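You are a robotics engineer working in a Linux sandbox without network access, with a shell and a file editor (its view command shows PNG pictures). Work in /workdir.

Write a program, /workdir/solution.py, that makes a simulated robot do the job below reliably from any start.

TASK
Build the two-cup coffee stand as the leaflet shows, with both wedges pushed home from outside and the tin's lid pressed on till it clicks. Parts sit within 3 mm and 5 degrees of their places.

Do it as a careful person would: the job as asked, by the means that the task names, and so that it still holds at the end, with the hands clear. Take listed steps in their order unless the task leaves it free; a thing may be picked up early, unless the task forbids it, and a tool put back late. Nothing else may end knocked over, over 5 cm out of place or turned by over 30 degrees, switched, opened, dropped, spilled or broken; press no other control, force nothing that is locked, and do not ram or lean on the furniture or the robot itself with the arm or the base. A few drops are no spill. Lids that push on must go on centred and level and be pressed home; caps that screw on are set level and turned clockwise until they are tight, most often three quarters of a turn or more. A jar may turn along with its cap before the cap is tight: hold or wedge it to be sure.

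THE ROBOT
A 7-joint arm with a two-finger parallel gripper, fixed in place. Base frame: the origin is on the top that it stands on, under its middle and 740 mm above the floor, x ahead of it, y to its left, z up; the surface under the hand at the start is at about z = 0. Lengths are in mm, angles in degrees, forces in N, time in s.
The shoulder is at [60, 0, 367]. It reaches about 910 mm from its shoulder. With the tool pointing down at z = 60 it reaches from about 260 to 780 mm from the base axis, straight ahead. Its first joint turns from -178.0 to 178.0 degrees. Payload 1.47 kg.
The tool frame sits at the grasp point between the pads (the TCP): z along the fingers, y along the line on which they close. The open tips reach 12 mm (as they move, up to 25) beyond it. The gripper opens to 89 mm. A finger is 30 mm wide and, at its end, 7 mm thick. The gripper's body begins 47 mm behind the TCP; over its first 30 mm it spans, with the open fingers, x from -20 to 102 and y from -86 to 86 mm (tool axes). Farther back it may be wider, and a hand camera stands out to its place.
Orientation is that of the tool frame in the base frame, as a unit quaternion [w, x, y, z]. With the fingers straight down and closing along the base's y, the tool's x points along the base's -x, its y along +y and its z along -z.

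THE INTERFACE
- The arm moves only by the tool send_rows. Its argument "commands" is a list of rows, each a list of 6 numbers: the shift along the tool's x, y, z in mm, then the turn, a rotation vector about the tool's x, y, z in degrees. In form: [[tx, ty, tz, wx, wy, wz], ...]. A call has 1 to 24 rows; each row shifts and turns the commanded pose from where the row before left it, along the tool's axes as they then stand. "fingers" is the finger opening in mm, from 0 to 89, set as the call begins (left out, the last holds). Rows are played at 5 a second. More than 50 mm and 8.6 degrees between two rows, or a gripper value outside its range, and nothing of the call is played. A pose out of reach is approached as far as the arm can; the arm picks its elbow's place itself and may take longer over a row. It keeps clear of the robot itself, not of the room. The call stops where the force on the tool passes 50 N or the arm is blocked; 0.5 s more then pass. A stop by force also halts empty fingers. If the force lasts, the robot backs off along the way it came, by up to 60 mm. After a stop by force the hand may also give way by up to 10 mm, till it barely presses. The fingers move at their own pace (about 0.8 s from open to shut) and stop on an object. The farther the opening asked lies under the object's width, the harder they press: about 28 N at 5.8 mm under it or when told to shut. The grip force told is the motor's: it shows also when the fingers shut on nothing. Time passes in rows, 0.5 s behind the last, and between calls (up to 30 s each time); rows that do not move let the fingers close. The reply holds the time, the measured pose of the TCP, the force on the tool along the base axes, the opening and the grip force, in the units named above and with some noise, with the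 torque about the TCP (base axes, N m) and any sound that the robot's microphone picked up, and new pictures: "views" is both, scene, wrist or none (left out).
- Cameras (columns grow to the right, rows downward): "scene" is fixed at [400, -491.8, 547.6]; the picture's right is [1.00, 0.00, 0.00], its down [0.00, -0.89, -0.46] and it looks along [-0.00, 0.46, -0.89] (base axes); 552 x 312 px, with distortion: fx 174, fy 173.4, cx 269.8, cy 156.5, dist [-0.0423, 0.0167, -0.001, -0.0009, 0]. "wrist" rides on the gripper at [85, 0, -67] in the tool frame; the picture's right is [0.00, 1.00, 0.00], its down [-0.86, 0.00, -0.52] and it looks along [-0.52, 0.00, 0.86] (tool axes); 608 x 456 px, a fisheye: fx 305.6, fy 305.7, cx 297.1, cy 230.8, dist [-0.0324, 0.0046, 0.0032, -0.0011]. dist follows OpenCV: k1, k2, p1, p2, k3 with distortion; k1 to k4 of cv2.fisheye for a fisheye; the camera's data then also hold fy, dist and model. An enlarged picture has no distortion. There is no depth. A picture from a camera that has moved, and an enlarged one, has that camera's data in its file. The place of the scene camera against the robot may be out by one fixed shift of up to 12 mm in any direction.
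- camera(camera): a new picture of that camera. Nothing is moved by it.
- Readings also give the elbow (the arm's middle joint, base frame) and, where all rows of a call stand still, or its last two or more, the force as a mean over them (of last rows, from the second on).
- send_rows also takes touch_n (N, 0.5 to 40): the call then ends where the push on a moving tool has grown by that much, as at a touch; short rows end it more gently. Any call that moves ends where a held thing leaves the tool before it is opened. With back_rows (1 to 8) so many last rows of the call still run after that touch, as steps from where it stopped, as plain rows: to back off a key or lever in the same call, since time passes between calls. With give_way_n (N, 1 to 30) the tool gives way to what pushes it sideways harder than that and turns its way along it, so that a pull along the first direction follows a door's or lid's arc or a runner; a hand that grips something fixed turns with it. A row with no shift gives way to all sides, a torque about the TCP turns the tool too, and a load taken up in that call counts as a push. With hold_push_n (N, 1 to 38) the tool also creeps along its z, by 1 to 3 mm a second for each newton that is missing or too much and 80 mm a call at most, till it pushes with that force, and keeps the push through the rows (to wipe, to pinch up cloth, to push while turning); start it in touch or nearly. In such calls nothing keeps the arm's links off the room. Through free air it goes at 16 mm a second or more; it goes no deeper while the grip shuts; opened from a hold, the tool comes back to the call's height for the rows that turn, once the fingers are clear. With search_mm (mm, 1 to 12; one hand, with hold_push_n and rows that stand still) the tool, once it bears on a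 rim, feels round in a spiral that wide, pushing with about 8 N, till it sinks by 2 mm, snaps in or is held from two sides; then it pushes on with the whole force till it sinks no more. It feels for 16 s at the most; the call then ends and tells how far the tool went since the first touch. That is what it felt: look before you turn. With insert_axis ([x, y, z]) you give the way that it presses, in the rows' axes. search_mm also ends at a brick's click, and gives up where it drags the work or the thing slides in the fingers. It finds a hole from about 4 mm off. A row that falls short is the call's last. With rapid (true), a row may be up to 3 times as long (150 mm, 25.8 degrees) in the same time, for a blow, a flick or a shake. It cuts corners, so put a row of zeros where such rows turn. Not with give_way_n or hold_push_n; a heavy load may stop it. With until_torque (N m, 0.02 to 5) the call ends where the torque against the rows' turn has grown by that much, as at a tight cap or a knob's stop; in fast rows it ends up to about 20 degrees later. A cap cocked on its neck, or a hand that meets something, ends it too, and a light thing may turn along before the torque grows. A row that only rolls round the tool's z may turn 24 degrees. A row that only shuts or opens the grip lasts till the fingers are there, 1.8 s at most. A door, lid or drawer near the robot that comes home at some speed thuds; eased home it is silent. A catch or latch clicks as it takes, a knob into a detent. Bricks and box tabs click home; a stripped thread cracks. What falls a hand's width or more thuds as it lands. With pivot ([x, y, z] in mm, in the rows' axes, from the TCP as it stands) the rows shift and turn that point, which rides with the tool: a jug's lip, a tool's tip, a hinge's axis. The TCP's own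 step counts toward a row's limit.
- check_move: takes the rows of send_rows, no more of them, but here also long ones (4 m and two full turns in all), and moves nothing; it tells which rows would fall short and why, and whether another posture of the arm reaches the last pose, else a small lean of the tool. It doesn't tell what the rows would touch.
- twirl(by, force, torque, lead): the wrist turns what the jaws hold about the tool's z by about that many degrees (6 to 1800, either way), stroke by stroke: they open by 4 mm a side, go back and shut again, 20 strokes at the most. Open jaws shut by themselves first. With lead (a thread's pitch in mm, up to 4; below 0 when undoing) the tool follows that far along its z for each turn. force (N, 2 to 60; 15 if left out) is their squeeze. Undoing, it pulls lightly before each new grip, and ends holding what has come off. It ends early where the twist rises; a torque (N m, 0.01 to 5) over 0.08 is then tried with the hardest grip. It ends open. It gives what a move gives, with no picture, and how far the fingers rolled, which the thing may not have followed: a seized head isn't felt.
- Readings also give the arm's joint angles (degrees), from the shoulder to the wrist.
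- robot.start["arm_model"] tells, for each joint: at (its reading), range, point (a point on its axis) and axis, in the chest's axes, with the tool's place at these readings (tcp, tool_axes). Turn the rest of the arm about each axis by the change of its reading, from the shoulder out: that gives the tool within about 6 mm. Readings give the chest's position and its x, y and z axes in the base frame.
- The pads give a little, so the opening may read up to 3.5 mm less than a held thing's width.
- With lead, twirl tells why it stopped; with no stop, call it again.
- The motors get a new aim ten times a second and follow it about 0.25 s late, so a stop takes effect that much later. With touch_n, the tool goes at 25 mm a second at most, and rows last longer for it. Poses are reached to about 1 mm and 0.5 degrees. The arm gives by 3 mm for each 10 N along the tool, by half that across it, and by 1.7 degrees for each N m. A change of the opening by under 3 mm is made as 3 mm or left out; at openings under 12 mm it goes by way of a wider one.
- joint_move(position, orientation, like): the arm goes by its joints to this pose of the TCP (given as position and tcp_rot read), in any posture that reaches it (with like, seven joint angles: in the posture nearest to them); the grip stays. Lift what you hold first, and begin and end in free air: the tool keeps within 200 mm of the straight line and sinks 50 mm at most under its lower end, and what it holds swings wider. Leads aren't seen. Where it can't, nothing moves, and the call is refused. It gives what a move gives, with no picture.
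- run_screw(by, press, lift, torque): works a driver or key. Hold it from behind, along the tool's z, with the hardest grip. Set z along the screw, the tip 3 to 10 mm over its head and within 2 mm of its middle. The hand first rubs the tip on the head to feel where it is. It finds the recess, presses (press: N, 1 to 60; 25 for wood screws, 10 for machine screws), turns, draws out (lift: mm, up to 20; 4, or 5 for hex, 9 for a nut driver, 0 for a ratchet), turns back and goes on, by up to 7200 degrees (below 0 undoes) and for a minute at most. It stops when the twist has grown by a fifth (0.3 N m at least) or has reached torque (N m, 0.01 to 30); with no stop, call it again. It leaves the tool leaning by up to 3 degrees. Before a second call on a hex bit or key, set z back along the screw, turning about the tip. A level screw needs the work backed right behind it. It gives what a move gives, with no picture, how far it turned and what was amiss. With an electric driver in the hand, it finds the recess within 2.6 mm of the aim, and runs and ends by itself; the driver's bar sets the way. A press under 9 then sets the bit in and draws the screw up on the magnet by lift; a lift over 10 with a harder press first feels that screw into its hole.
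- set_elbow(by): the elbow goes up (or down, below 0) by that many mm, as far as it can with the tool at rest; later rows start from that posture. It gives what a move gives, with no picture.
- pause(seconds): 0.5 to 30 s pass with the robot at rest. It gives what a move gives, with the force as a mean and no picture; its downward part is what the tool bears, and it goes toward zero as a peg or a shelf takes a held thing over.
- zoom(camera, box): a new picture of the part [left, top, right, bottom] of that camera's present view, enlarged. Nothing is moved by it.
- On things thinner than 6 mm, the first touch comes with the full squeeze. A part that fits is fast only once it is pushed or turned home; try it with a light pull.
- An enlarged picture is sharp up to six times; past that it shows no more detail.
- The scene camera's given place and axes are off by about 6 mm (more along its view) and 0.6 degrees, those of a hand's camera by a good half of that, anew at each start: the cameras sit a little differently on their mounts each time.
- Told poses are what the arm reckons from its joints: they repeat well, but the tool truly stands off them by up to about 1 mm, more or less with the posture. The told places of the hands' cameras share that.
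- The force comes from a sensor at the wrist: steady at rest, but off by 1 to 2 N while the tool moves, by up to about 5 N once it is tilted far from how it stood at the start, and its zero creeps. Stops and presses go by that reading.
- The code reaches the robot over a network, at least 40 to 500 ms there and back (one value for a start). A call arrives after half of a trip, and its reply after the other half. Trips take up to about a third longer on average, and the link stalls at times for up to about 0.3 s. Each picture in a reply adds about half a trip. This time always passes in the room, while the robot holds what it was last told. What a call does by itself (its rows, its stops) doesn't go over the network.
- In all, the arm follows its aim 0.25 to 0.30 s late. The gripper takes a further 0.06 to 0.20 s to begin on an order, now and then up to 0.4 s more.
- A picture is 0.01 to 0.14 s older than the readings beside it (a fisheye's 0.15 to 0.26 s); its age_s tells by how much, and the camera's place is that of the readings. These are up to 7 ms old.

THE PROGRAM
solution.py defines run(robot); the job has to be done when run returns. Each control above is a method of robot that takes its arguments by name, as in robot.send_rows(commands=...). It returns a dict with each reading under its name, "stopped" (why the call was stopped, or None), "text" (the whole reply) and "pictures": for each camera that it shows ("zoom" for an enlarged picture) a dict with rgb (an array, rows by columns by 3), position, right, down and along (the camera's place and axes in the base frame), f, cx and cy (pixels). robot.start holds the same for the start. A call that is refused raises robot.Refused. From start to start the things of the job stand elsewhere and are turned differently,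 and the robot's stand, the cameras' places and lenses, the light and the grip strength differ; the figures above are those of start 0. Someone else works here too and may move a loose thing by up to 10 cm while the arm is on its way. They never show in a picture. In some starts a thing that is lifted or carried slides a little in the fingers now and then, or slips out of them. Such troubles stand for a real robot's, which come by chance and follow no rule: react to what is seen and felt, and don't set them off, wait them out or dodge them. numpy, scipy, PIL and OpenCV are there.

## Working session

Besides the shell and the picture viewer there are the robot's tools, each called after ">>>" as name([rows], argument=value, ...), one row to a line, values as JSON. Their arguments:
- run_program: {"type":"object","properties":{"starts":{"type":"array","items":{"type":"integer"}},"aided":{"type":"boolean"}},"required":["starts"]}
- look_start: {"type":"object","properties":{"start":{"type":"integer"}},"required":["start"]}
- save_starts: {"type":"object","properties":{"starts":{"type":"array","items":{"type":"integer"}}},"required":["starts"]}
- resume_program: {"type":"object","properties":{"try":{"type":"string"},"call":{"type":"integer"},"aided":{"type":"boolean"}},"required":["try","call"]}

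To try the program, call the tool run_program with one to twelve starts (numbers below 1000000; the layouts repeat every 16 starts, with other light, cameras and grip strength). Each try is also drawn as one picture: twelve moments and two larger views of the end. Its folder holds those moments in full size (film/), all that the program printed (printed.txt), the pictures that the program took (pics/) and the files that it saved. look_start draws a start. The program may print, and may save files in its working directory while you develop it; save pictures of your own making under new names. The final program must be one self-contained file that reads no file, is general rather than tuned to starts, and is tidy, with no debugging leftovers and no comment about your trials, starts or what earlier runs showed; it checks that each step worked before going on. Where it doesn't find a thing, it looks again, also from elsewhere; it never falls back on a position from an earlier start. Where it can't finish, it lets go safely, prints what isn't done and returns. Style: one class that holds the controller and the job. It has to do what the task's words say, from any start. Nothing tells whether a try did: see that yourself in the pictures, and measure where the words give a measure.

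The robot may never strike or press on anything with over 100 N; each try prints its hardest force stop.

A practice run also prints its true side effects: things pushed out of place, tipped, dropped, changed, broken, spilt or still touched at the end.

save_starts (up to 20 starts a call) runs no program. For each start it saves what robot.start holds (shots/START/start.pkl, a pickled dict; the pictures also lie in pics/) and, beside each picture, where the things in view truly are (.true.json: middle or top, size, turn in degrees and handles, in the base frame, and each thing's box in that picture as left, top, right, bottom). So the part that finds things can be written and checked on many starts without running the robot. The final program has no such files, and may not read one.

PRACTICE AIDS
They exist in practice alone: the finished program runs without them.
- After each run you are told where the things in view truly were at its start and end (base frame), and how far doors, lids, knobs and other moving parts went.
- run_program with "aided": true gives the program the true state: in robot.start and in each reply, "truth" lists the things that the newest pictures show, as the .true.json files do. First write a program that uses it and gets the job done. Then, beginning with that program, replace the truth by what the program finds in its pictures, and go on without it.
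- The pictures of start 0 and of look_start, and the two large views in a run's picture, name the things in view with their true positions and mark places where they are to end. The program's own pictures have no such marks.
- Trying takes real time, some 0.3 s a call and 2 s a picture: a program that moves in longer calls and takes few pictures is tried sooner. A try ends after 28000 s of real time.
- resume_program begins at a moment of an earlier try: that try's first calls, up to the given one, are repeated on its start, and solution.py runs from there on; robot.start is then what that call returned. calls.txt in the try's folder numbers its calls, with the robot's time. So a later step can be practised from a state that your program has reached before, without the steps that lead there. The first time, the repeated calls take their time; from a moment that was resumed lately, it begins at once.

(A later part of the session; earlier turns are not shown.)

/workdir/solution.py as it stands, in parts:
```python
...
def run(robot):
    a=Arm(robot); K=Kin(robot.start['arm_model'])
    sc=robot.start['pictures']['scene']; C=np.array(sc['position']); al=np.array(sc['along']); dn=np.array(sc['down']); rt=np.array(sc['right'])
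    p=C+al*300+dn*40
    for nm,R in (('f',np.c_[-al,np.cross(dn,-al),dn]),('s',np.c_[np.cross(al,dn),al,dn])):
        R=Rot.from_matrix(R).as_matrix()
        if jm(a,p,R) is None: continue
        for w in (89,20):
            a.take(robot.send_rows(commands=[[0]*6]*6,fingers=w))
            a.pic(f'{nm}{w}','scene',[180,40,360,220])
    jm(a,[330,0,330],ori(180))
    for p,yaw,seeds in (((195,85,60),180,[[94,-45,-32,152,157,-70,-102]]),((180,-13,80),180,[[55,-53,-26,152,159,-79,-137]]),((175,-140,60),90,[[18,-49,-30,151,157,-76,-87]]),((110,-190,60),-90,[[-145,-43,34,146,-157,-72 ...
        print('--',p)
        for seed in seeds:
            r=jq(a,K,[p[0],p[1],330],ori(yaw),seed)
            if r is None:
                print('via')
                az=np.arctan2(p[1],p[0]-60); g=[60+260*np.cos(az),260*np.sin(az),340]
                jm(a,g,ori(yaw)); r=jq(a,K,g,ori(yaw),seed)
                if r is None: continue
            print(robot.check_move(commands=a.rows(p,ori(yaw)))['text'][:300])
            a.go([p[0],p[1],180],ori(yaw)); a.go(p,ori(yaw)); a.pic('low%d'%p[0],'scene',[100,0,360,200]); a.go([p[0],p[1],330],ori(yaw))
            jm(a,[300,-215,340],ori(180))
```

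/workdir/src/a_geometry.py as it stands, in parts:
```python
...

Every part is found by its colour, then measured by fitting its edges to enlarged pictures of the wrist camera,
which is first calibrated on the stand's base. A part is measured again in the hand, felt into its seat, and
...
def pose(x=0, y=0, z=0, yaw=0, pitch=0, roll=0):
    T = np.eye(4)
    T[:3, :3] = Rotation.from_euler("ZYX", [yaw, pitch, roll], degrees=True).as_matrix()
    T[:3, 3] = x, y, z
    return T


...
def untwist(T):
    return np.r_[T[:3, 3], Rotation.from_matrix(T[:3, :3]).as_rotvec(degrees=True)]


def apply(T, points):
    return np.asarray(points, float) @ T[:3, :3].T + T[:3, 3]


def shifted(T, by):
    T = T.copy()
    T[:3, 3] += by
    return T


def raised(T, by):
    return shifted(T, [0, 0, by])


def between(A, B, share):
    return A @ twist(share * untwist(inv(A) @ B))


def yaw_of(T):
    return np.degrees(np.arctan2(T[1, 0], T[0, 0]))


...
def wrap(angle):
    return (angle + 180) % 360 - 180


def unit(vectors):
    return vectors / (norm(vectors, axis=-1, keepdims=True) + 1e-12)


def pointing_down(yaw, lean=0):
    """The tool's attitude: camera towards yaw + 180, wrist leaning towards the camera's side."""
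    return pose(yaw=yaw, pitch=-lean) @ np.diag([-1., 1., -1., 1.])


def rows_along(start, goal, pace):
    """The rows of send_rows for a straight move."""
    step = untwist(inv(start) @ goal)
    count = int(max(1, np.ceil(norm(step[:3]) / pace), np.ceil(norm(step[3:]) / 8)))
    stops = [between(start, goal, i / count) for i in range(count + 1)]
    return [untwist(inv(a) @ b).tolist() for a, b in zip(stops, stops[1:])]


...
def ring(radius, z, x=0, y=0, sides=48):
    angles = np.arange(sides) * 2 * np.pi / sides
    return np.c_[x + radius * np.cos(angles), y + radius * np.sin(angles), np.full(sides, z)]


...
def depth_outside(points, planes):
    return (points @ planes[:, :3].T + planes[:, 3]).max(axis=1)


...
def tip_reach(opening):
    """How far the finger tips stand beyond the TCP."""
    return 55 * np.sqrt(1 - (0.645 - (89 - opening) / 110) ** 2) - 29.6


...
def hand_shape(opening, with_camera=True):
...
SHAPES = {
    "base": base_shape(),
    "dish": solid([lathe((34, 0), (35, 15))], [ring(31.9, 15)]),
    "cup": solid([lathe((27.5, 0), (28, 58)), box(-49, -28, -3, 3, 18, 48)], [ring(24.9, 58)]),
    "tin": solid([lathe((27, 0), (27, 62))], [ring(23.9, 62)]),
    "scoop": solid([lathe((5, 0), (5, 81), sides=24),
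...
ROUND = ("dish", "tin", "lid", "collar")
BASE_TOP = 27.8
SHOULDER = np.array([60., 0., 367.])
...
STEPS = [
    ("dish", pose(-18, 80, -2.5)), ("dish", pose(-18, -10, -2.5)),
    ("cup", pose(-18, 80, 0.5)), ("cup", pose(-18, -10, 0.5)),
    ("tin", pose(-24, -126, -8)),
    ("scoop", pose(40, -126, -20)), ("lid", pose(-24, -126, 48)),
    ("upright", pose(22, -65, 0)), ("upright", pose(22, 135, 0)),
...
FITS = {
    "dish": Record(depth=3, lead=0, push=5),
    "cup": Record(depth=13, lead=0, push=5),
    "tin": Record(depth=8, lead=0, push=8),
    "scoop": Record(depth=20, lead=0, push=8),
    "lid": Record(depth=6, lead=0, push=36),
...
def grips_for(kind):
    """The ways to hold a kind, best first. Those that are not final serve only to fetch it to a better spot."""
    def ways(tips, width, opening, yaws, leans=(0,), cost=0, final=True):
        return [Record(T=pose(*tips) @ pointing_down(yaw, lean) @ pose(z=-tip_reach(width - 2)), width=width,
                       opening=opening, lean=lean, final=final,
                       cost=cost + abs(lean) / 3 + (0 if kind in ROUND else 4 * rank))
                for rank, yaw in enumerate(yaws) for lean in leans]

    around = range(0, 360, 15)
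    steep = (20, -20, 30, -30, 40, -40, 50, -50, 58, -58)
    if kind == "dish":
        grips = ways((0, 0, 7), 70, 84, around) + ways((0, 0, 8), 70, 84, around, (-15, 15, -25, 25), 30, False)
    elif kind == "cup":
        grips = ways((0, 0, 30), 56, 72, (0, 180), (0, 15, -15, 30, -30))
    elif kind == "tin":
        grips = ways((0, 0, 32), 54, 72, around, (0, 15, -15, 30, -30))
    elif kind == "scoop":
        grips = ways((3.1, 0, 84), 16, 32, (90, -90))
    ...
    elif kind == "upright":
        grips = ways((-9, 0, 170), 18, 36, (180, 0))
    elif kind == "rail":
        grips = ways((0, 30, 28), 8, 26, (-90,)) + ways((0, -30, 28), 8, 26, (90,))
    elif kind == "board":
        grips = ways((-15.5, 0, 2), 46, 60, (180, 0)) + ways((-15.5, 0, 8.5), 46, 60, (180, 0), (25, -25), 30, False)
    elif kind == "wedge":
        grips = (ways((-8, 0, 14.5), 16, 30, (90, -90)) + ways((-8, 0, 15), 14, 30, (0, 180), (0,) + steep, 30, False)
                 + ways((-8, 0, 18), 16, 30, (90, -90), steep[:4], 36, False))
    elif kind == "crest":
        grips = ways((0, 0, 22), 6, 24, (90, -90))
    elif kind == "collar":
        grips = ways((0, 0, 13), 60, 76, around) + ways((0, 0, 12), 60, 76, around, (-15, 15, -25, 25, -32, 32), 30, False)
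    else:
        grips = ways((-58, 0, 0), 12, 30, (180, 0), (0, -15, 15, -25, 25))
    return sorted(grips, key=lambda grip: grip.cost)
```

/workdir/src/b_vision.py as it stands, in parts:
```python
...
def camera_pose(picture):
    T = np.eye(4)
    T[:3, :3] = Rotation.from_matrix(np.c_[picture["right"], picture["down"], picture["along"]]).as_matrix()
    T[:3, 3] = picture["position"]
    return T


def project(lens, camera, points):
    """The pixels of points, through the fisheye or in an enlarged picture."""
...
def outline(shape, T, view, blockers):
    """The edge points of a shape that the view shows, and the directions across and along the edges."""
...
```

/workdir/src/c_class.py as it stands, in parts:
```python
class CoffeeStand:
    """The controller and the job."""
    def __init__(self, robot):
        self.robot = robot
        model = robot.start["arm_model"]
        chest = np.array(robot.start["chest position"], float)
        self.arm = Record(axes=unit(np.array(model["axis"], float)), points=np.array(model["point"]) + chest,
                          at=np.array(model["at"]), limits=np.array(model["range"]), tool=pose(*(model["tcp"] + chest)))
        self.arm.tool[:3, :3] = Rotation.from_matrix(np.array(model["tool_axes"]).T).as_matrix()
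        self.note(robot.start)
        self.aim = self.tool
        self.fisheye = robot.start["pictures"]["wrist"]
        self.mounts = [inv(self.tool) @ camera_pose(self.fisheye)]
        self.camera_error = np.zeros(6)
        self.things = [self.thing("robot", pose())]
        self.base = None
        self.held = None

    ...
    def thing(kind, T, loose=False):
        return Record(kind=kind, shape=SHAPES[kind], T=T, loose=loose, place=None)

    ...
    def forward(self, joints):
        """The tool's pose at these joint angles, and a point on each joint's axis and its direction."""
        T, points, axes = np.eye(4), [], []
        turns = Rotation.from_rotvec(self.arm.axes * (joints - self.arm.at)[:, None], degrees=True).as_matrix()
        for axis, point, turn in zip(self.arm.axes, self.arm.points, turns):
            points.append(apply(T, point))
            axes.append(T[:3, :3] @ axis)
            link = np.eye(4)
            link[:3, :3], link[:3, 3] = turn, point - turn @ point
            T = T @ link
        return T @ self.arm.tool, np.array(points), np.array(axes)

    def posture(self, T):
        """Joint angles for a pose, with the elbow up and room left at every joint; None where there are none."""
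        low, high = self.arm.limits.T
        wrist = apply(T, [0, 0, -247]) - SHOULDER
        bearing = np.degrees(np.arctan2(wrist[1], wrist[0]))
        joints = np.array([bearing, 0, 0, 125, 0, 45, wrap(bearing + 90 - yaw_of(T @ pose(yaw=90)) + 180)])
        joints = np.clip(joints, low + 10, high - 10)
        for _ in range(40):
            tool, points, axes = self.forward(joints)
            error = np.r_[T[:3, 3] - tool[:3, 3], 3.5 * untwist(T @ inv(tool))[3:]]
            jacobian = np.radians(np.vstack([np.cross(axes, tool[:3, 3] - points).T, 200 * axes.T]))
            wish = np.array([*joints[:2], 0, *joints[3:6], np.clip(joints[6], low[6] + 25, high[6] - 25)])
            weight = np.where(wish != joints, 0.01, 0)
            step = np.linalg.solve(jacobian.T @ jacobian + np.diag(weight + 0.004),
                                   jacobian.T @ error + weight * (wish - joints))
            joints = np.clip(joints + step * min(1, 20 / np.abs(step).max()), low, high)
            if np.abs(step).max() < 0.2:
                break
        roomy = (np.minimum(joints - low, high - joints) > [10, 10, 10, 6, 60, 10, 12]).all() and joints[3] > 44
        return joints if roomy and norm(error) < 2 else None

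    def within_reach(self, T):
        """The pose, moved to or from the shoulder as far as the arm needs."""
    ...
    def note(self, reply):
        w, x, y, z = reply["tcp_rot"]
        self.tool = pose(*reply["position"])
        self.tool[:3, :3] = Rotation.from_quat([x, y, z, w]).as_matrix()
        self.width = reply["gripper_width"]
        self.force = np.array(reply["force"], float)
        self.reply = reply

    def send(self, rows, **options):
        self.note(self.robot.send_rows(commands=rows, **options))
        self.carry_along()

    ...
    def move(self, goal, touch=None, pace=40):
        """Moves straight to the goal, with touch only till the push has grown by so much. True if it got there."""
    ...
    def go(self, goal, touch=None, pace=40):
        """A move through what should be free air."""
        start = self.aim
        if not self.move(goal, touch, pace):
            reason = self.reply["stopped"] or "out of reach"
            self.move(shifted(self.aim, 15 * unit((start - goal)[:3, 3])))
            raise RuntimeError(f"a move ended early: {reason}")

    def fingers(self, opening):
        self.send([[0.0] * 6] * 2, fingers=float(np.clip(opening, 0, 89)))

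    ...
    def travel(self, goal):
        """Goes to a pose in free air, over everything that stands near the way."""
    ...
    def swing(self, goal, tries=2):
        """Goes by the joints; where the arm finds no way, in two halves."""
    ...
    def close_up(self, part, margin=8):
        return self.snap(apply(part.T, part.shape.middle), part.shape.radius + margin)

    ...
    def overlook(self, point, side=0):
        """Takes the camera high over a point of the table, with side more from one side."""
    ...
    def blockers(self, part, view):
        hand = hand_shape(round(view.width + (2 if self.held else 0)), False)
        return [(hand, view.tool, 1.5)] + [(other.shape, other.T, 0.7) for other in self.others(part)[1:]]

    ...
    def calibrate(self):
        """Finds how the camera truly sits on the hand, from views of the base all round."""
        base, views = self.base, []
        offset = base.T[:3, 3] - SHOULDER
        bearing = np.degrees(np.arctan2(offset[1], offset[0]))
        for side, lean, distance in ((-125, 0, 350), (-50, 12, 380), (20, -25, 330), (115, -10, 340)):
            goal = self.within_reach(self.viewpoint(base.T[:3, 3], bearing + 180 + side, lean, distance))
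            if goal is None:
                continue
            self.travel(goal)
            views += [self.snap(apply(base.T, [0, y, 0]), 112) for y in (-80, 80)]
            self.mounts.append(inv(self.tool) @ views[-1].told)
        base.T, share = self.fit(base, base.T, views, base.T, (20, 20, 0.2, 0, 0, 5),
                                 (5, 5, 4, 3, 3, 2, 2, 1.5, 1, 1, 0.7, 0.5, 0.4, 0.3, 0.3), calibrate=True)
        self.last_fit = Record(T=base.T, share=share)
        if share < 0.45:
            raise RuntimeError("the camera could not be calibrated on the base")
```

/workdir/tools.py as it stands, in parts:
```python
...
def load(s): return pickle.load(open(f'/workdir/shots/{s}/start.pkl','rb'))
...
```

```bash
cd /workdir/src && python - <<'E'
s=open('a_geometry.py').read()
s=s.replace('''                 + ways((-8, 0, 18), 16, 30, (90, -90), steep[:4], 36, False))''','''                 + ways((-8, 0, 18), 16, 30, (90, -90), steep[:4], 36, False)
                 + ways((16, 0, 12), 10, 26, (180,), (30, 40), 45, False)
                 + ways((16, 0, 14), 10, 26, (0,), (-40, -52), 45, False))''')
s=s.replace("steep = (20, -20, 30, -30, 40, -40, 50, -50, 58, -58)","steep = (20, -20, 30, -30, 40, -40, 50, -50)")
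open('a_geometry.py','w').write(s)
E
cat > d_job.py <<'E'

    # ------------------------------------------------------------ planning

    def hover(self, T):
        """The pose from which the hand comes down to T."""
        return self.within_reach(T @ pose(z=-85))

    def grip_room(self, grip, T, others, opening=None):
        """The room that the hand has at the tool pose T and on its way there; below 0 where it cannot get there."""
        opened, shut = hand_shape(opening or grip.opening), hand_shape(grip.width)
        if apply(T, shut.corners)[:, 2].min() < 1 or apply(T, opened.pieces[-3])[:, 2].min() < 8:
            return -1
        if self.posture(T) is None or self.posture(T @ pose(z=-25)) is None or self.hover(T) is None:
            return -1
        room = self.room(opened, T, others)
        for shape, at in ((shut, T), (opened, T @ pose(z=-25)), (opened, self.hover(T))):
            if room > 0:
                room = self.room(shape, at, others, room)
        return room

    def strain(self, T):
        """A cost for a wrist that is wound far round."""
        return max(0, abs(self.posture(T)[6]) - 60) / 25

    def spins(self, part, grip):
        """The turn about its own axis that a part is best put in with, or None if the hand has no room there."""
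        options = []
        for spin in range(0, 360, 30) if part.kind in ROUND else (0,):
            T = self.base.T @ part.place @ pose(yaw=spin) @ grip.T
            if part.kind == "wedge":
                T = shifted(T, -18 * (self.base.T @ part.place)[:3, 0])
            room = self.grip_room(grip, T, self.others(part), grip.width + 6)
            if room > 0.3:
                options.append((self.strain(T) - min(room, 12), spin))
        return min(options)[1] if options else None

    def choose_grip(self, part, refused, to_place=True):
        """The best grip for a part where it lies now."""
        best, least = None, np.inf
        for number, grip in enumerate(grips_for(part.kind)):
            if grip.cost >= least:
                break
            if number in refused:
                continue
            room = self.grip_room(grip, part.T @ grip.T, self.others(part))
            if room < 1:
                continue
            cost = grip.cost + 2 * max(0, 10 - room) + self.strain(part.T @ grip.T)
            if cost < least:
                grip.number = number
                grip.spin = self.spins(part, grip) if grip.final and to_place else None
                cost += 30 * (grip.final and to_place and grip.spin is None)
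            if cost < least:
                best, least = grip, cost
        if best is None:
            raise RuntimeError(f"the hand has no room to take the {part.kind}")
        return best

    def free_spot(self, part, grip):
        """A pose on the table, near the part, where it can be put with this grip and taken again with a final one."""
        others = self.others(part)
        to_come = others + [self.thing(kind, self.base.T @ place) for kind, place in STEPS]
        dragged = part.kind == "board"
        spots = np.stack(np.meshgrid(np.arange(-300, 700, 20), np.arange(-800, 800, 20)), -1).reshape(-1, 2)
        spots = spots[(depth_outside(np.c_[spots, 0 * spots[:, 0]], self.table) < 0)
                      & (norm(spots - SHOULDER[:2], axis=1) > (230 if dragged else 400))
                      & (norm(spots - SHOULDER[:2], axis=1) < 620)]
        spots = spots[np.argsort(norm(spots - part.T[:2, 3], axis=1))]
        finals = [final for final in grips_for(part.kind) if final.final and not final.lean]
        turns = (0, 10, -10, 20, -20) if dragged else sorted(range(-150, 181, 30), key=abs)
        for wanted in (8, 3) if dragged else (45, 25, 12):
            for spot in spots:
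                for turn in turns:
                    T = pose(*spot, 0, yaw_of(part.T) + turn)
                    if self.room(part.shape, T, to_come, wanted) < wanted:
                        if dragged:
                            continue
                        break
                    if dragged and min(self.room(part.shape, between(part.T, T, share), others) for share in (.3, .6)) < 2:
                        continue
                    if (self.grip_room(grip, T @ grip.T, others) > min(wanted, 10) - 2
                            and any(self.grip_room(final, T @ final.T, to_come) > min(wanted, 20) - 2 for final in finals)):
                        return T
        raise RuntimeError(f"there is no free spot for the {part.kind}")

    # ------------------------------------------------------------ taking

    def pick(self, part, to_place=True):
        """Takes a part and lifts it clear; gives the grip."""
        refused = set()
        for _ in range(6):
            grip = self.choose_grip(part, refused, to_place)
            planned = part.T
            self.fingers(grip.opening)
            self.travel(self.hover(part.T @ grip.T))
            if not self.measure(part, self.close_up(part, 14), reach=8):
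                self.find_again(part)
                continue
            if norm((part.T - planned)[:3, 3]) > 6:
                continue
            T = part.T @ grip.T
            rows = rows_along(self.aim, T @ pose(z=-25), 20) + rows_along(T @ pose(z=-25), T, 13)
            if "fall short" in self.robot.check_move(commands=rows)["text"]:
                refused.add(grip.number)
                continue
            hover = self.aim
            if self.move(T @ pose(z=-25), touch=4) and self.move(T, touch=4) and self.grasp(part, grip):
                return grip
            self.fingers(grip.opening)
            self.move(self.aim @ pose(z=-25))
            self.move(hover)
        raise RuntimeError(f"the {part.kind} could not be taken")

    def grasp(self, part, grip):
        """Shuts the fingers on the part if it is still between them."""
        planned = part.T
        if not self.measure(part, self.close_up(part), reach=0, spread=(1, 1, 0, 0, 0, 1)):
            return False
        if norm((part.T - planned)[:3, 3]) > 2.5:
            return False
        self.fingers(0)
        if not grip.width - 4.5 < self.width < grip.width + 1.5:
            return False
        in_hand = inv(self.tool) @ part.T
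        in_hand[1, 3] -= (in_hand @ grip.T)[1, 3]
        self.held = Record(part=part, T=in_hand, width=self.width, grip=grip)
        return True

    def lift(self, part):
        """Draws the held part out of where it stands and backs away with it."""
        height = 12 if part.loose else {"sock": 100, "upright": 26, "rail": 20}.get(part.kind, 26)
        part.loose = True
        self.go(raised(self.aim, height), pace=8)
        self.go(self.hover(self.aim) if self.held.grip.lean > 0 else self.within_reach(raised(self.aim, 60)), pace=25)

    def measure_held(self):
        """Measures how the part sits in the fingers."""
        part, grip = self.held.part, self.held.grip
        pads = self.tool @ pose(z=tip_reach(grip.width) - 8, roll=90)
        view = self.close_up(part)
        if self.measure(part, view, reach=5, turns=(0, -3, 3), spread=(2, 2, 0.3, 0.3, 0.3, 2), frame=pads):
            self.held.T = inv(self.tool) @ part.T
            return True
        return False

    def release(self):
        """Lets go, and takes the hand back along the fingers."""
        grip, self.held = self.held.grip, None
        self.fingers(grip.width + 7)
        self.go(self.aim @ pose(z=-25), pace=12)
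        self.fingers(grip.opening)
        self.go(self.within_reach(self.aim @ pose(z=-55)))

    def fetch(self, part, grip):
        """Sets the part just taken down at a free spot."""
        spot = self.free_spot(part, grip)
        goal = spot @ inv(self.held.T)
        if part.kind == "board":
            self.go(raised(goal, 0.5), pace=8)
        else:
            self.lift(part)
            self.travel(self.hover(goal))
            self.measure_held()
            goal = spot @ inv(self.held.T)
            self.go(goal @ pose(z=-25), touch=4)
            self.go(raised(goal, 4), touch=4)
            self.move(raised(goal, -0.5), touch=3, pace=1.5)
        self.release()

    # ------------------------------------------------------------ putting in

    def placed(self, kind, near):
        """The parts of a kind that are on the stand, the nearest to a pose first."""
        parts = [thing for thing in self.things if thing.kind == kind and thing.place is not None]
        return sorted(parts, key=lambda part: norm((part.place - near)[:3, 3]))

    def seat_of(self, part):
        """Where a part has to go, measured on what it goes into."""
        kind, nominal = part.kind, self.base.T @ part.place
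        if kind in ("rail", "board"):
            return nominal
        holder = {"cup": "dish", "lid": "tin", "wedge": "upright", "crest": "board", "collar": "board",
                  "sock": "collar"}.get(kind)
        if holder is None:
            self.measure(self.base, self.snap(nominal[:3, 3], 85), reach=0, spread=(1, 1, 0, 0, 0, 0.1), frame=nominal)
            return self.base.T @ part.place
        holder = self.placed(holder, part.place)[0]
        self.measure(holder, self.snap(nominal[:3, 3], 60), reach=0, spread=(1, 1, 0, 0, 0, 0.1), frame=nominal)
        seat = holder.T @ inv(holder.place) @ part.place
        return shifted(nominal, (seat - nominal)[:3, 3]) if holder.kind in ROUND else seat

    def put(self, part, grip):
        """Carries the held part to its seat, feels it in and presses it home."""
        fit, spin = FITS[part.kind], pose(yaw=grip.spin)
        seat = self.base.T @ part.place @ spin
        self.travel(raised(seat, fit.depth + 45) @ inv(self.held.T))
        self.measure_held()
        self.go(raised(seat, fit.depth + 14) @ inv(self.held.T), touch=4)
        seat = self.seat_of(part) @ spin
        self.measure_held()
        goal = seat @ inv(self.held.T)
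        for height in (10, 6, 3):
            self.go(raised(goal, fit.depth + height), touch=4)
            miss = apply(seat, [0, 0, fit.lead]) - apply(part.T, [0, 0, fit.lead])
            goal = shifted(goal, 0.6 * miss * [1, 1, 0])
        self.move(raised(goal, -3), touch=5, pace=2 if fit.depth < 30 else 4)
        if (part.T - seat)[2, 3] > 2:
            self.press(fit.push, search=3)
        else:
            self.press(fit.push)
        self.release()
        part.T = seat
        self.measure(part, self.close_up(part), spread=(2, 2, 1, 1, 1, 2))

    def press(self, push, search=0):
        """Presses the held part down, with search after feeling round for the hole."""
        down = (-self.aim[2, :3]).tolist()
        self.send([[0.0] * 6] * 8, hold_push_n=push, **({"search_mm": search, "insert_axis": down} if search else {}))
        self.aim = self.tool

    def put_wedge(self, part, grip):
        """Slides the held wedge into its hole, then pushes it home with one finger."""
        seat = self.base.T @ part.place
        self.travel(seat @ pose(-44, 0, 60) @ inv(self.held.T))
        self.measure_held()
        self.go(seat @ pose(-44, 0, 12) @ inv(self.held.T), touch=4)
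        seat = self.seat_of(part)
        self.measure_held()
        self.go(seat @ pose(-42, 0, 0.7) @ inv(self.held.T), touch=4)
        self.move(seat @ pose(-17, 0, 0.3) @ inv(self.held.T), touch=5, pace=2)
        self.release()
        part.T = seat @ pose(-17)
        self.measure(part, self.close_up(part), spread=(2, 2, 1, 1, 1, 2))
        self.fingers(76)
        behind = seat @ pose(-5, 0, 13) @ pointing_down(yaw_of(inv(seat) @ self.aim) + 180) @ pose(z=-tip_reach(76))
        self.go(raised(behind, 30))
        self.go(behind, touch=4)
        for push in (8, 8, 8, 8):
            self.move(shifted(self.aim, 40 * seat[:3, 0]), touch=push, pace=1)
            if "click" in self.reply["text"]:
                break
        self.go(shifted(self.aim, -12 * seat[:3, 0]))
        self.go(raised(self.aim, 70))
        part.T = seat
        self.measure(part, self.close_up(part), spread=(2, 2, 1, 1, 1, 2))

    # ------------------------------------------------------------ the job

    def install(self, kind, place):
        parts = [thing for thing in self.things if thing.kind == kind and thing.place is None]
        part = min(parts, key=lambda thing: norm((thing.T - self.base.T @ place)[:2, 3]))
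        part.place = place
        for _ in range(3):
            grip = self.pick(part)
            if grip.spin is None:
                self.fetch(part, grip)
                continue
            self.lift(part)
            (self.put_wedge if kind == "wedge" else self.put)(part, grip)
            return

    def clear_wedges(self):
        """Takes the wedges away from where the growing stand would leave the hand no room."""
        for wedge in [thing for thing in self.things if thing.kind == "wedge"]:
            self.fetch(wedge, self.pick(wedge, to_place=False))

    def build(self):
        self.survey()
        for number, (kind, place) in enumerate(STEPS):
            if number == 2:
                self.clear_wedges()
            self.install(kind, place)

    def map_table(self):
        spots = [thing.T[:2, 3] for thing in self.things[1:]]
        spots = [spot + 40 * unit(np.array(way)) for spot in spots for way in ((1, 1), (1, -1), (-1, 1), (-1, -1))]
        self.table = np.insert(ConvexHull(spots).equations, 2, 0, axis=1)
E
cat > z_run.py <<'E'


def run(robot):
    CoffeeStand(robot).build()
E
cat > dev.py <<'E'


import pickle, os, time, traceback
np.set_printoptions(precision=2, suppress=True, linewidth=220)
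NAMES = {"dish": "drip dish", "cup": "enamel cup", "upright": "stand upright", "wedge": "locking wedge", "collar": "brass collar",
         "sock": "flannel coffee sock", "rail": "name rail", "board": "stand top board", "crest": "painted crest", "scoop": "wooden coffee scoop"}


def six(T):
    return np.r_[T[:3, 3], Rotation.from_matrix(T[:3, :3]).as_euler("ZYX", degrees=True)]


class Spy:
    def __init__(s, robot):
        s.r = robot; s.start = robot.start; s.Refused = robot.Refused; s.n = RESUME[1] if RESUME else 0; s.truth = None

    def __getattr__(s, name):
        def call(**k):
            try: rep = getattr(s.r, name)(**k)
            except s.Refused as e:
                print("   REFUSED", name, str(e)[:150]); raise
            finally: s.n += 1
            if rep.get("truth"): s.truth = rep["truth"]
            extra = {a: b for a, b in rep.items() if a not in ("stopped", "text", "t", "position", "tcp_rot", "force", "moment", "gripper_width", "finger_force", "joint angles", "elbow", "chest position", "chest axes", "pictures", "truth")}
            if name == "check_move":
                if "short" in rep["text"]: print("   check:", rep["text"][:250])
            elif "position" in rep and (VERBOSE or rep["stopped"] or extra or "hold_push_n" in k):
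                opts = {a: b for a, b in k.items() if a in ("touch_n", "hold_push_n", "search_mm", "fingers")}
                print(f"   #{s.n} t{rep['t']} {name[:5]} {opts} p{rep['position']} F{rep['force']} w{rep['gripper_width']}/{rep['finger_force']} q{np.round(rep['joint angles']).astype(int).tolist()}", rep["stopped"] or "", extra or "")
            return rep
        return call


class Dev(CoffeeStand):
    count = 0

    def snap(self, *a, **k):
        v = super().snap(*a, **k)
        self.count += 1; v.number = self.count
        if SAVE:
            d = dict(vars(v)); d.pop("log"); d["lens"] = {a: b for a, b in v.lens.items() if a != "rgb"}
            d["rgb"] = cv2.imencode(".jpg", v.rgb[..., ::-1], [cv2.IMWRITE_JPEG_QUALITY, 97, cv2.IMWRITE_JPEG_SAMPLING_FACTOR, cv2.IMWRITE_JPEG_SAMPLING_FACTOR_444])[1]
            d["things"] = [(t.kind, t.T, t.place) for t in self.things]; d["held"] = bool(self.held); d["truth"] = self.robot.truth
            pickle.dump(d, open(f"v{self.count:03d}.pkl", "wb"))
        return v

    def measure(self, part, view, *a, **k):
        was = part.T; t = time.process_time()
        ok = super().measure(part, view, *a, **k)
        T = self.last_fit.T
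        rel = k.get("frame") if self.held and self.held.part is part else None
        d = untwist(inv(rel) @ T @ inv(was) @ rel) if rel is not None else untwist(inv(was) @ T)
        print(f" v{view.number} {'held ' if rel is not None else ''}{part.kind} {'ok' if ok else 'MISS'} {self.last_fit.share:.2f} at {six(T)} d {d} ({time.process_time() - t:.1f}s)")
        if SAVE:
            im = np.ascontiguousarray((255 * (view.rgb / 255.) ** 0.7).astype(np.uint8)[..., ::-1])
            P = outline(part.shape, T, view, self.blockers(part, view))[0]
            for uv in project(view.lens, view.camera, apply(T, P)):
                cv2.circle(im, tuple(int(x * 16) for x in uv), 14, (0, 255, 0) if ok else (255, 0, 255), -1, cv2.LINE_AA, 4)
            cv2.putText(im, f"v{view.number} {part.kind} {self.last_fit.share:.2f}", (5, 22), 0, 0.7, (0, 255, 255), 2)
            cv2.imwrite(f"f{view.number:03d}{part.kind}.jpg", im)
            pickle.dump(dict(kind=part.kind, was=was, T=T, index=[t is part for t in self.things].index(True), a=a, k=k), open(f"f{view.number:03d}{part.kind}.pkl", "wb"))
        return ok

    def choose_grip(self, part, *a, **k):
        g = super().choose_grip(part, *a, **k)
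        print(f" grip {part.kind} #{g.number} lean {g.lean} yaw {wrap(yaw_of(part.T @ g.T) + 180):.0f} spin {g.spin} room {self.grip_room(g, part.T @ g.T, self.others(part)):.1f}")
        return g

    def free_spot(self, part, *a):
        t = time.process_time(); T = super().free_spot(part, *a); print(" spot", six(T), round(time.process_time() - t, 1)); return T

    def calibrate(self):
        super().calibrate(); print(" cal", self.camera_error, six(self.base.T), round(self.last_fit.share, 2))

    def press(self, *a, **k):
        if self.held: print("  before press", six(inv(self.base.T @ self.held.part.place) @ self.held.part.T), a, k)
        r = super().press(*a, **k)
        if k.get("search"): print("  ", self.reply["text"].split("\n")[0][:300])
        if self.held: print("  after press", six(inv(self.base.T @ self.held.part.place) @ self.held.part.T))
        return r

    def checkpoint(self, name):
        state = {a: b for a, b in vars(self).items() if a not in ("robot", "reply", "fisheye")}
        shapes = [t.shape for t in self.things]
        for t in self.things: t.shape = None
        pickle.dump(state, open(f"state{self.robot.n}.pkl", "wb"))
        for t, s in zip(self.things, shapes): t.shape = s
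        print(f"== {name}: call {self.robot.n} t {self.reply['t']} cpu {time.process_time():.0f}")
E
cat > dev_aided.py <<'E'

    def survey(self):
        seen = []
        for p in ((300, -250, 0), (280, 60, 0), (230, -560, 0)):
            self.overlook(np.array(p, float)); self.snap(); seen.append(self.robot.truth)
        L = LAYOUT
        base = self.thing("base", pose(315 + 3, -250 + L - 3, BASE_TOP, 1)); self.base = base; self.things.append(base)
        self.calibrate()
        found = {}
        for p in ((280, 60, 0), (150, -150, 0), (150, -400, 0), (280, -600, 0)):
            self.overlook(np.array(p, float) + [0, L, 0]); self.snap(); seen.append(self.robot.truth)
            self.snap(np.array(p, float) + [0, L, 0], 110); seen.append(self.robot.truth)
        for tr in seen:
            for t in tr: found[(t["name"], tuple(np.round(t["centre"][:2], -1)))] = t
        print(sorted(k[0] for k in found))
        for t in found.values():
            kind = [k for k in SHAPES if t["name"].split()[-1] == k]
            if not kind or kind[0] == "base": continue
            kind = kind[0]; T = pose(*t["centre"][:2], 0, t["yaw"] + (0 if kind == "wedge" else 90))
            T = T @ pose(*(-SHAPES[kind].middle * [1, 1, 0]))
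            T[2, 3] = {"scoop": 5, "upright": 22.5, "rail": 12, "crest": 24.5, "sock": 110}.get(kind, 0)
            self.things.append(self.thing(kind, T, T[2, 3] == 0))
        for kind, xy in EXTRA:
            if not any(t.kind == kind for t in self.things): self.things.append(self.thing(kind, pose(*xy), True))
        self.things += [self.thing("parts rack", pose(375, 95 + L, 12)), self.thing("sock rack", pose(460, -585 + L, 110))]
        self.map_table()
        print([t.kind for t in self.things])

    def find_again(self, part):
        raise RuntimeError("lost " + part.kind)

    def build(self):
        if RESUME:
            vars(self).update(pickle.load(open(f"/workdir/runs/{RESUME[0]}/state{RESUME[1]}.pkl", "rb")))
            for t in self.things: t.shape = SHAPES[t.kind]
        else:
            self.survey(); self.next = 0
        todo = [(k, p) for k, p in STEPS[:2]] + [("clear", None)] + STEPS[2:]
        while self.next < min(len(todo), STOP):
            kind, place = todo[self.next]
            self.fingers(self.width)
            self.checkpoint(f"{self.next} {kind}")
            if kind == "clear": self.clear_wedges()
            else: self.install(kind, place)
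            self.next += 1
        self.fingers(self.width)
        self.checkpoint("end")


def run(robot):
    d = Dev(Spy(robot)); d.fisheye = d.fisheye if not RESUME else pickle.load(open("/workdir/shots/0/start.pkl", "rb"))["pictures"]["wrist"]
    try: d.build()
    except Exception: traceback.print_exc(file=__import__("sys").stdout)
E
cat > ../mk.sh <<'E'
#!/bin/bash
# usage: mk.sh 'RESUME=None;STOP=99;...' [files]
cd /workdir/src
{ cat a_geometry.py b_vision.py c_class.py d_job.py; echo; echo "RESUME=None;STOP=99;VERBOSE=0;SAVE=1;LAYOUT=0;EXTRA=[]"; echo "$1"; cat dev.py ${2:-dev_aided.py}; } > ../solution.py
python -m py_compile ../solution.py
E
chmod +x ../mk.sh; cd ..; ./mk.sh 'STOP=5;VERBOSE=1;EXTRA=[("tin",(189,-415)),("lid",(133,-265))]'
cat > offline.py <<'E'
import sys,time,glob,json,pickle,os
src=''.join(open(f'/workdir/src/{f}').read() for f in ('a_geometry.py','b_vision.py','c_class.py','d_job.py'))
open('/workdir/tmp/core.py','w').write(src); sys.path.insert(0,'/workdir/tmp')
from core import *
import tools
np.set_printoptions(precision=2,suppress=True,linewidth=200)
def six(T): return np.r_[T[:3, 3], Rotation.from_matrix(T[:3, :3]).as_euler("ZYX", degrees=True)]
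def layout(s):
    c=CoffeeStand(Record(start=tools.load(s))); L=100*(s==5); F={}
    for f in glob.glob(f'/workdir/shots/{s}/pics/*.true.json'):
        for t in json.load(open(f))['things']: F[(t['name'],tuple(t['centre']))]=t
    c.base=c.thing('base',pose(315,-250+L,BASE_TOP)); c.things.append(c.base)
    for t in F.values():
        kind=[k for k in SHAPES if t["name"].split()[-1]==k]
        if not kind or kind[0]=='base': continue
        kind=kind[0]; T=pose(*t["centre"][:2],0,t["yaw"]+(0 if kind=="wedge" else 90))@pose(*(-SHAPES[kind].middle*[1,1,0]))
        T[2,3]={"scoop":5,"upright":22.5,"rail":12,"crest":24.5,"sock":110}.get(kind,0)
        c.things.append(c.thing(kind,T,T[2,3]==0))
    c.things+=[c.thing("parts rack",pose(375,95+L,12)),c.thing("sock rack",pose(460,-585+L,110))]
    c.map_table(); return c
def simulate(c,verbose=True):
    out=[]
    def take(part,to_place):
        for _ in range(3):
            try:
                g=c.choose_grip(part,set(),to_place)
                if g.spin is None:
                    room=c.grip_room(g,part.T@g.T,c.others(part)); t=time.time()
                    part.T=c.free_spot(part,g); out.append(f'{part.kind}[#{g.number} l{g.lean} r{room:.0f}->{part.T[0,3]:.0f},{part.T[1,3]:.0f} {time.time()-t:.0f}s]')
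                    if not to_place: return
                else:
                    room=c.grip_room(g,part.T@g.T,c.others(part))
                    if g.lean or room<8 or (g.number and part.kind not in ROUND): out.append(f'{part.kind}(#{g.number} l{g.lean} r{room:.0f})')
                    part.T=c.base.T@part.place; return
            except RuntimeError as e:
                out.append(f'!!{e} {part.T[:2,3].round()}')
                if to_place: part.T=c.base.T@part.place
                return
    for n,(kind,place) in enumerate(STEPS):
        if n==2:
            for w in [t for t in c.things if t.kind=='wedge']: take(w,False)
        parts=[t for t in c.things if t.kind==kind and t.place is None]
        if not parts: c.things.append(c.thing(kind,c.base.T@place)); c.things[-1].place=place; continue
        part=min(parts,key=lambda t:norm((t.T-c.base.T@place)[:2,3])); part.place=place; take(part,True)
    return ' '.join(out)
if __name__=='__main__':
    for s in range(16):
        t=time.time(); print(s,simulate(layout(s)),f'{time.time()-t:.0f}s',flush=True)
E
python offline.py
```

```text
0 wedge[#24 l30 r6->180,-400 0s] wedge[#0 l0 r21->460,-260 1s] board[#2 l25 r25->280,100 0s] collar[#136 l-32 r14->300,-560 1s] sock(#4 l-25 r10) 6s
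1 wedge[#22 l40 r8->460,-140 0s] wedge[#0 l0 r25->120,-580 0s] board[#2 l25 r20->280,100 0s] wedge(#1 l0 r22) sock(#4 l-25 r10) 2s
2 wedge[#14 l30 r12->180,-420 0s] wedge[#0 l0 r25->260,-500 0s] board[#2 l25 r25->280,100 0s] collar[#32 l-15 r25->200,-600 0s] collar[#30 l-15 r25->160,-600 0s] sock(#4 l-25 r10) 3s
3 wedge[#14 l30 r11->180,-400 0s] wedge[#0 l0 r16->220,-500 0s] board[#2 l25 r25->260,140 0s] collar[#32 l-15 r25->200,-600 0s] collar[#142 l-32 r7->300,-560 1s] sock(#4 l-25 r10) 7s
4 wedge[#14 l30 r11->460,-160 0s] wedge[#0 l0 r6->460,-280 0s] board[#2 l25 r25->280,100 0s] wedge(#1 l0 r23) collar[#38 l-15 r18->260,-580 0s] collar[#36 l-15 r25->200,-600 0s] sock(#4 l-25 r10) 4s
5 wedge[#24 l30 r14->460,-20 0s] wedge[#0 l0 r13->280,-400 0s] board[#2 l25 r25->240,200 0s] board(#0 l0 r7) wedge(#1 l0 r25) 4s
6 wedge[#18 l20 r10->460,-120 0s] wedge[#0 l0 r25->300,-520 0s] board[#2 l25 r25->280,100 0s] wedge(#1 l0 r25) collar[#40 l-15 r10->260,-580 0s] collar[#36 l-15 r25->200,-600 0s] sock(#4 l-25 r10) 4s
7 wedge[#18 l20 r5->460,-200 0s] wedge[#4 l20 r25->460,-320 0s] board[#2 l25 r25->280,100 0s] wedge(#1 l0 r25) collar[#78 l-25 r10->260,-580 0s] sock(#4 l-25 r10) 4s
8 wedge[#24 l30 r20->460,-140 0s] wedge[#0 l0 r19->180,-400 0s] wedge(#1 l0 r24) collar[#46 l-15 r21->260,-580 0s] collar[#36 l-15 r25->200,-600 0s] sock(#4 l-25 r10) 4s
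9 wedge[#4 l20 r9->460,-140 0s] wedge[#0 l0 r25->260,-500 0s] board[#2 l25 r25->260,140 0s] wedge(#1 l0 r22) collar[#38 l-15 r18->260,-580 0s] collar[#30 l-15 r25->200,-600 0s] sock(#4 l-25 r10) 3s
10 wedge[#28 l30 r14->460,-140 0s] wedge[#0 l0 r19->120,-400 0s] board[#2 l25 r24->280,100 0s] wedge(#1 l0 r24) collar[#94 l-25 r12->260,-580 1s] collar[#30 l-15 r25->180,-600 0s] sock(#4 l-25 r10) 6s
11 wedge[#8 l20 r15->120,-400 0s] wedge[#0 l0 r25->460,-220 0s] board[#2 l25 r25->280,100 0s] collar[#34 l-15 r10->260,-580 0s] sock(#4 l-25 r10) 4s
12 wedge[#28 l30 r9->120,-400 0s] wedge[#0 l0 r21->460,-200 0s] board[#2 l25 r25->240,160 0s] board(#0 l0 r7) collar[#36 l-15 r25->200,-600 0s] sock(#0 l0 r7) sock(#4 l-25 r9) 3s
13 wedge[#18 l20 r15->460,-120 0s] wedge[#0 l0 r25->140,-400 0s] board[#2 l25 r25->260,140 0s] wedge(#1 l0 r24) collar[#30 l-15 r25->200,-600 0s] sock(#4 l-25 r10) 3s
14 wedge[#14 l30 r6->180,-400 0s] wedge[#4 l20 r18->480,-200 0s] board[#2 l25 r25->260,140 0s] collar[#32 l-15 r25->180,-600 0s] collar[#88 l-25 r15->260,-580 0s] sock(#4 l-25 r10) 4s
15 wedge[#18 l20 r12->460,-120 0s] wedge[#0 l0 r25->180,-400 0s] board[#2 l25 r25->240,160 0s] wedge(#1 l0 r24) collar[#36 l-15 r25->180,-600 0s] sock(#4 l-25 r10) 3s
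```

```bash
cd /workdir/src && python - <<'E'
s=open('d_job.py').read()
s=s[:s.index('    def map_table')]+'''    def map_table(self):
        """Notes where there is known to be table: among all the things, and among the loose small ones."""
        self.table, self.field = (
            np.insert(ConvexHull(np.vstack([ring(40, 0, *thing.T[:2, 3], 8)[:, :2] for thing in things])).equations, 2, 0, 1)
            for things in (self.things[1:], [thing for thing in self.things if thing.loose and thing.kind != "board"]))
'''
s=s.replace("depth_outside(np.c_[spots, 0 * spots[:, 0]], self.table) < 0","depth_outside(np.c_[spots, 0 * spots[:, 0]], self.table if dragged else self.field) < 0")
open('d_job.py','w').write(s)
E
cd ..; ./mk.sh 'STOP=5;VERBOSE=1;EXTRA=[("tin",(189,-415)),("lid",(133,-265))]'
```

```text
(no output)
```

>>> run_program(starts=[0], aided=true)

```text
start 0: the program ran to its end; ended at 24 s after 22 calls; force stops 0; side effects: none; picture: runs/010_start0/film.png
truly, at the start (base frame, mm): drip dish middle [319.0, -499.0, 8.0], turned -92.0 degrees; enamel cup middle [89.0, -437.0, 29.0], turned -98.0 degrees; stand upright middle [440.0, 195.0, 116.0], turned -90.0 degrees; locking wedge middle [166.0, -117.0, 12.0], turned -71.0 degrees; brass collar middle [174.0, -677.0, 11.0], turned -53.0 degrees; flannel coffee sock middle [433.0, -542.0, 72.0], turned -90.0 degrees; drip dish middle [320.0, -595.0, 8.0], turned -90.0 degrees; enamel cup middle [221.0, -531.0, 29.0], turned -107.0 degrees; stand upright middle [440.0, 130.0, 116.0], turned -90.0 degrees; locking wedge middle [204.0, -253.0, 12.0], turned 97.0 degrees; brass collar middle [359.0, -718.0, 11.0], turned -63.0 degrees; flannel coffee sock middle [433.0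, -628.0, 72.0], turned -90.0 degrees; name rail middle [375.0, 95.0, 36.0], turned -90.0 degrees; stand top board middle [226.0, 75.0, 7.0], turned -103.0 degrees; painted crest middle [445.0, 55.0, 42.0], turned -90.0 degrees; wooden coffee scoop middle [448.0, -17.0, 62.0], turned -90.0 degrees
truly, at the end (base frame, mm): drip dish middle [319.0, -499.0, 8.0], turned -92.0 degrees; enamel cup middle [89.0, -437.0, 29.0], turned -98.0 degrees; stand upright middle [440.0, 195.0, 116.0], turned -90.0 degrees; locking wedge middle [166.0, -117.0, 12.0], turned -71.0 degrees; brass collar middle [174.0, -677.0, 11.0], turned -53.0 degrees; flannel coffee sock middle [433.0, -542.0, 72.0], turned -90.0 degrees; drip dish middle [320.0, -595.0, 8.0], turned -90.0 degrees; enamel cup middle [221.0, -531.0, 29.0], turned -107.0 degrees; stand upright middle [440.0, 130.0, 116.0], turned -90.0 degrees; locking wedge middle [204.0, -253.0, 12.0], turned 97.0 degrees; brass collar middle [359.0, -718.0, 11.0], turned -63.0 degrees; flannel coffee sock middle [433.0, -628.0, 72.0], turned -90.0 degrees; name rail middle [375.0, 95.0, 36.0], turned -90.0 degrees; stand top board middle [226.0, 75.0, 7.0], turned -103.0 degrees; painted crest middle [445.0, 55.0, 42.0], turned -90.0 degrees; wooden coffee scoop middle [448.0, -17.0, 62.0], turned -90.0 degrees
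/0.0 q[15, -34, 0, 154, 0, 64, 0]  {'mean force': [-0.21, 0.05, 0.17], "joints allow a turn about the tool's z of": [150.0, -240.0]}
   #7 t10.3 joint {} p[209.1, -493.4, 284.6] F[-0.1, 0.3, 0.1] w88.7/0.1 q[-71, -2, -2, 136, 0, 21, 0]  
   #8 t11.4 send_ {} p[209.3, -493.1, 285.1] F[0.1, -0.2, 0.1] w88.7/0.0 q[-71, -2, -2, 136, -1, 21, 0]  {'mean force': [0.05, -0.11, -0.05], "joints allow a turn about the tool's z of": [170.0, -170.0]}
   #10 t14.9 joint {} p[277.7, -259.7, 286.2] F[-0.2, -0.2, 0.1] w88.7/0.1 q[-50, -23, 0, 146, 0, 57, 119]  
   #11 t16.1 send_ {} p[277.7, -260.0, 286.1] F[-0.1, -0.3, 0.2] w88.7/0.1 q[-50, -23, 0, 146, 0, 57, 119]  {'mean force': [-0.17, -0.23, 0.17], "joints allow a turn about the tool's z of": [60.0, -350.0]}
   #14 t19.2 joint {} p[309.1, -362.7, 297.3] F[-0.1, -0.1, 0.2] w88.7/0.1 q[-56, 4, -3, 116, 7, 70, 32]  
   #15 t20.3 send_ {} p[308.9, -362.7, 296.9] F[-0.2, -0.1, 0.1] w88.7/0.0 q[-56, 4, -3, 116, 7, 70, 32]  {'mean force': [-0.15, -0.14, 0.07], "joints allow a turn about the tool's z of": [140.0, -200.0]}
   REFUSED joint_move it found no way there; nothing moved
   #19 t22.7 joint {} p[292.3, -282.6, 302.1] F[0.0, -0.1, -0.1] w88.7/0.0 q[-55, -23, -2, 146, 15, 52, -7]  
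   REFUSED joint_move it found no way there; nothing moved
   #21 t24.1 joint {} p[275.4, -249.2, 286.5] F[0.1, -0.1, 0.3] w88.7/0.1 q[-54, -36, -2, 161, 18, 43, -27]  
   REFUSED joint_move it found no way there; nothing moved
Traceback (most recent call last):
  File "solution.py", line 1130, in run
    try: d.build()
         ~~~~~~~^^
  File "solution.py", line 1115, in build
    self.survey(); self.next = 0
    ~~~~~~~~~~~^^
  File "solution.py", line 1086, in survey
    self.calibrate()
    ~~~~~~~~~~~~~~^^
  File "solution.py", line 1063, in calibrate
    super().calibrate(); print(" cal", self.camera_error, six(self.base.T), round(self.last_fit.share, 2))
    ~~~~~~~~~~~~~~~~~^^
  File "solution.py", line 702, in calibrate
    self.travel(goal)
    ~~~~~~~~~~~^^^^^^
  File "solution.py", line 548, in travel
    self.swing(over)
    ~~~~~~~~~~^^^^^^
  File "solution.py", line 566, in swing
    self.swing(goal, tries - 1)
    ~~~~~~~~~~^^^^^^^^^^^^^^^^^
  File "solution.py", line 566, in swing
    self.swing(goal, tries - 1)
    ~~~~~~~~~~^^^^^^^^^^^^^^^^^
  File "solution.py", line 561, in swing
    raise RuntimeError(f"the arm finds no way: {refusal}") from None
RuntimeError: the arm finds no way: it found no way there; nothing moved
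```

```bash
cd /workdir/src && python - <<'E'
s=open('c_class.py').read()
s=s.replace('''        roomy = (np.minimum(joints - low, high - joints) > [10, 10, 10, 6, 60, 10, 12]).all() and joints[3] > 44
        return joints if roomy and norm(error) < 2 else None''','''        roomy = (np.minimum(joints - low, high - joints) > [10, 10, 10, 6, 60, 10, 12]).all()
        unfolded = norm((points[5] - SHOULDER)[:2]) > 145 and joints[3] > 44
        return joints if roomy and unfolded and norm(error) < 2 else None''')
s=s.replace("((-125, 0, 350), (-50, 12, 380), (20, -25, 330), (115, -10, 340))","((-125, -20, 330), (-50, 0, 350), (15, 20, 380), (115, -15, 340))")
s=s.replace('''        self.swing(over)
        self.go(goal)''','''        self.swing(over)
        if norm(over - goal) > 0.01:
            self.go(goal)''')
open('c_class.py','w').write(s)
s=open('dev.py').read()
s=s.replace('"chest axes", "pictures", "truth")}','"chest axes", "pictures", "truth", "mean force", "joints allow a turn about the tool\'s z of")}')
s=s.replace('''print("   check:", rep["text"][:250])''','''print("   check:", rep["text"][:250], list(rep))''')
s=s.replace('''print("   REFUSED", name, str(e)[:150])''','''print("   REFUSED", name, str(e)[:150], np.round(k.get("position", 0)), np.round(k.get("like", 0)))''')
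open('dev.py','w').write(s)
E
cd ..; ./mk.sh 'STOP=5;VERBOSE=1;EXTRA=[("tin",(189,-415)),("lid",(133,-265))]'
```

```text
(no output)
```

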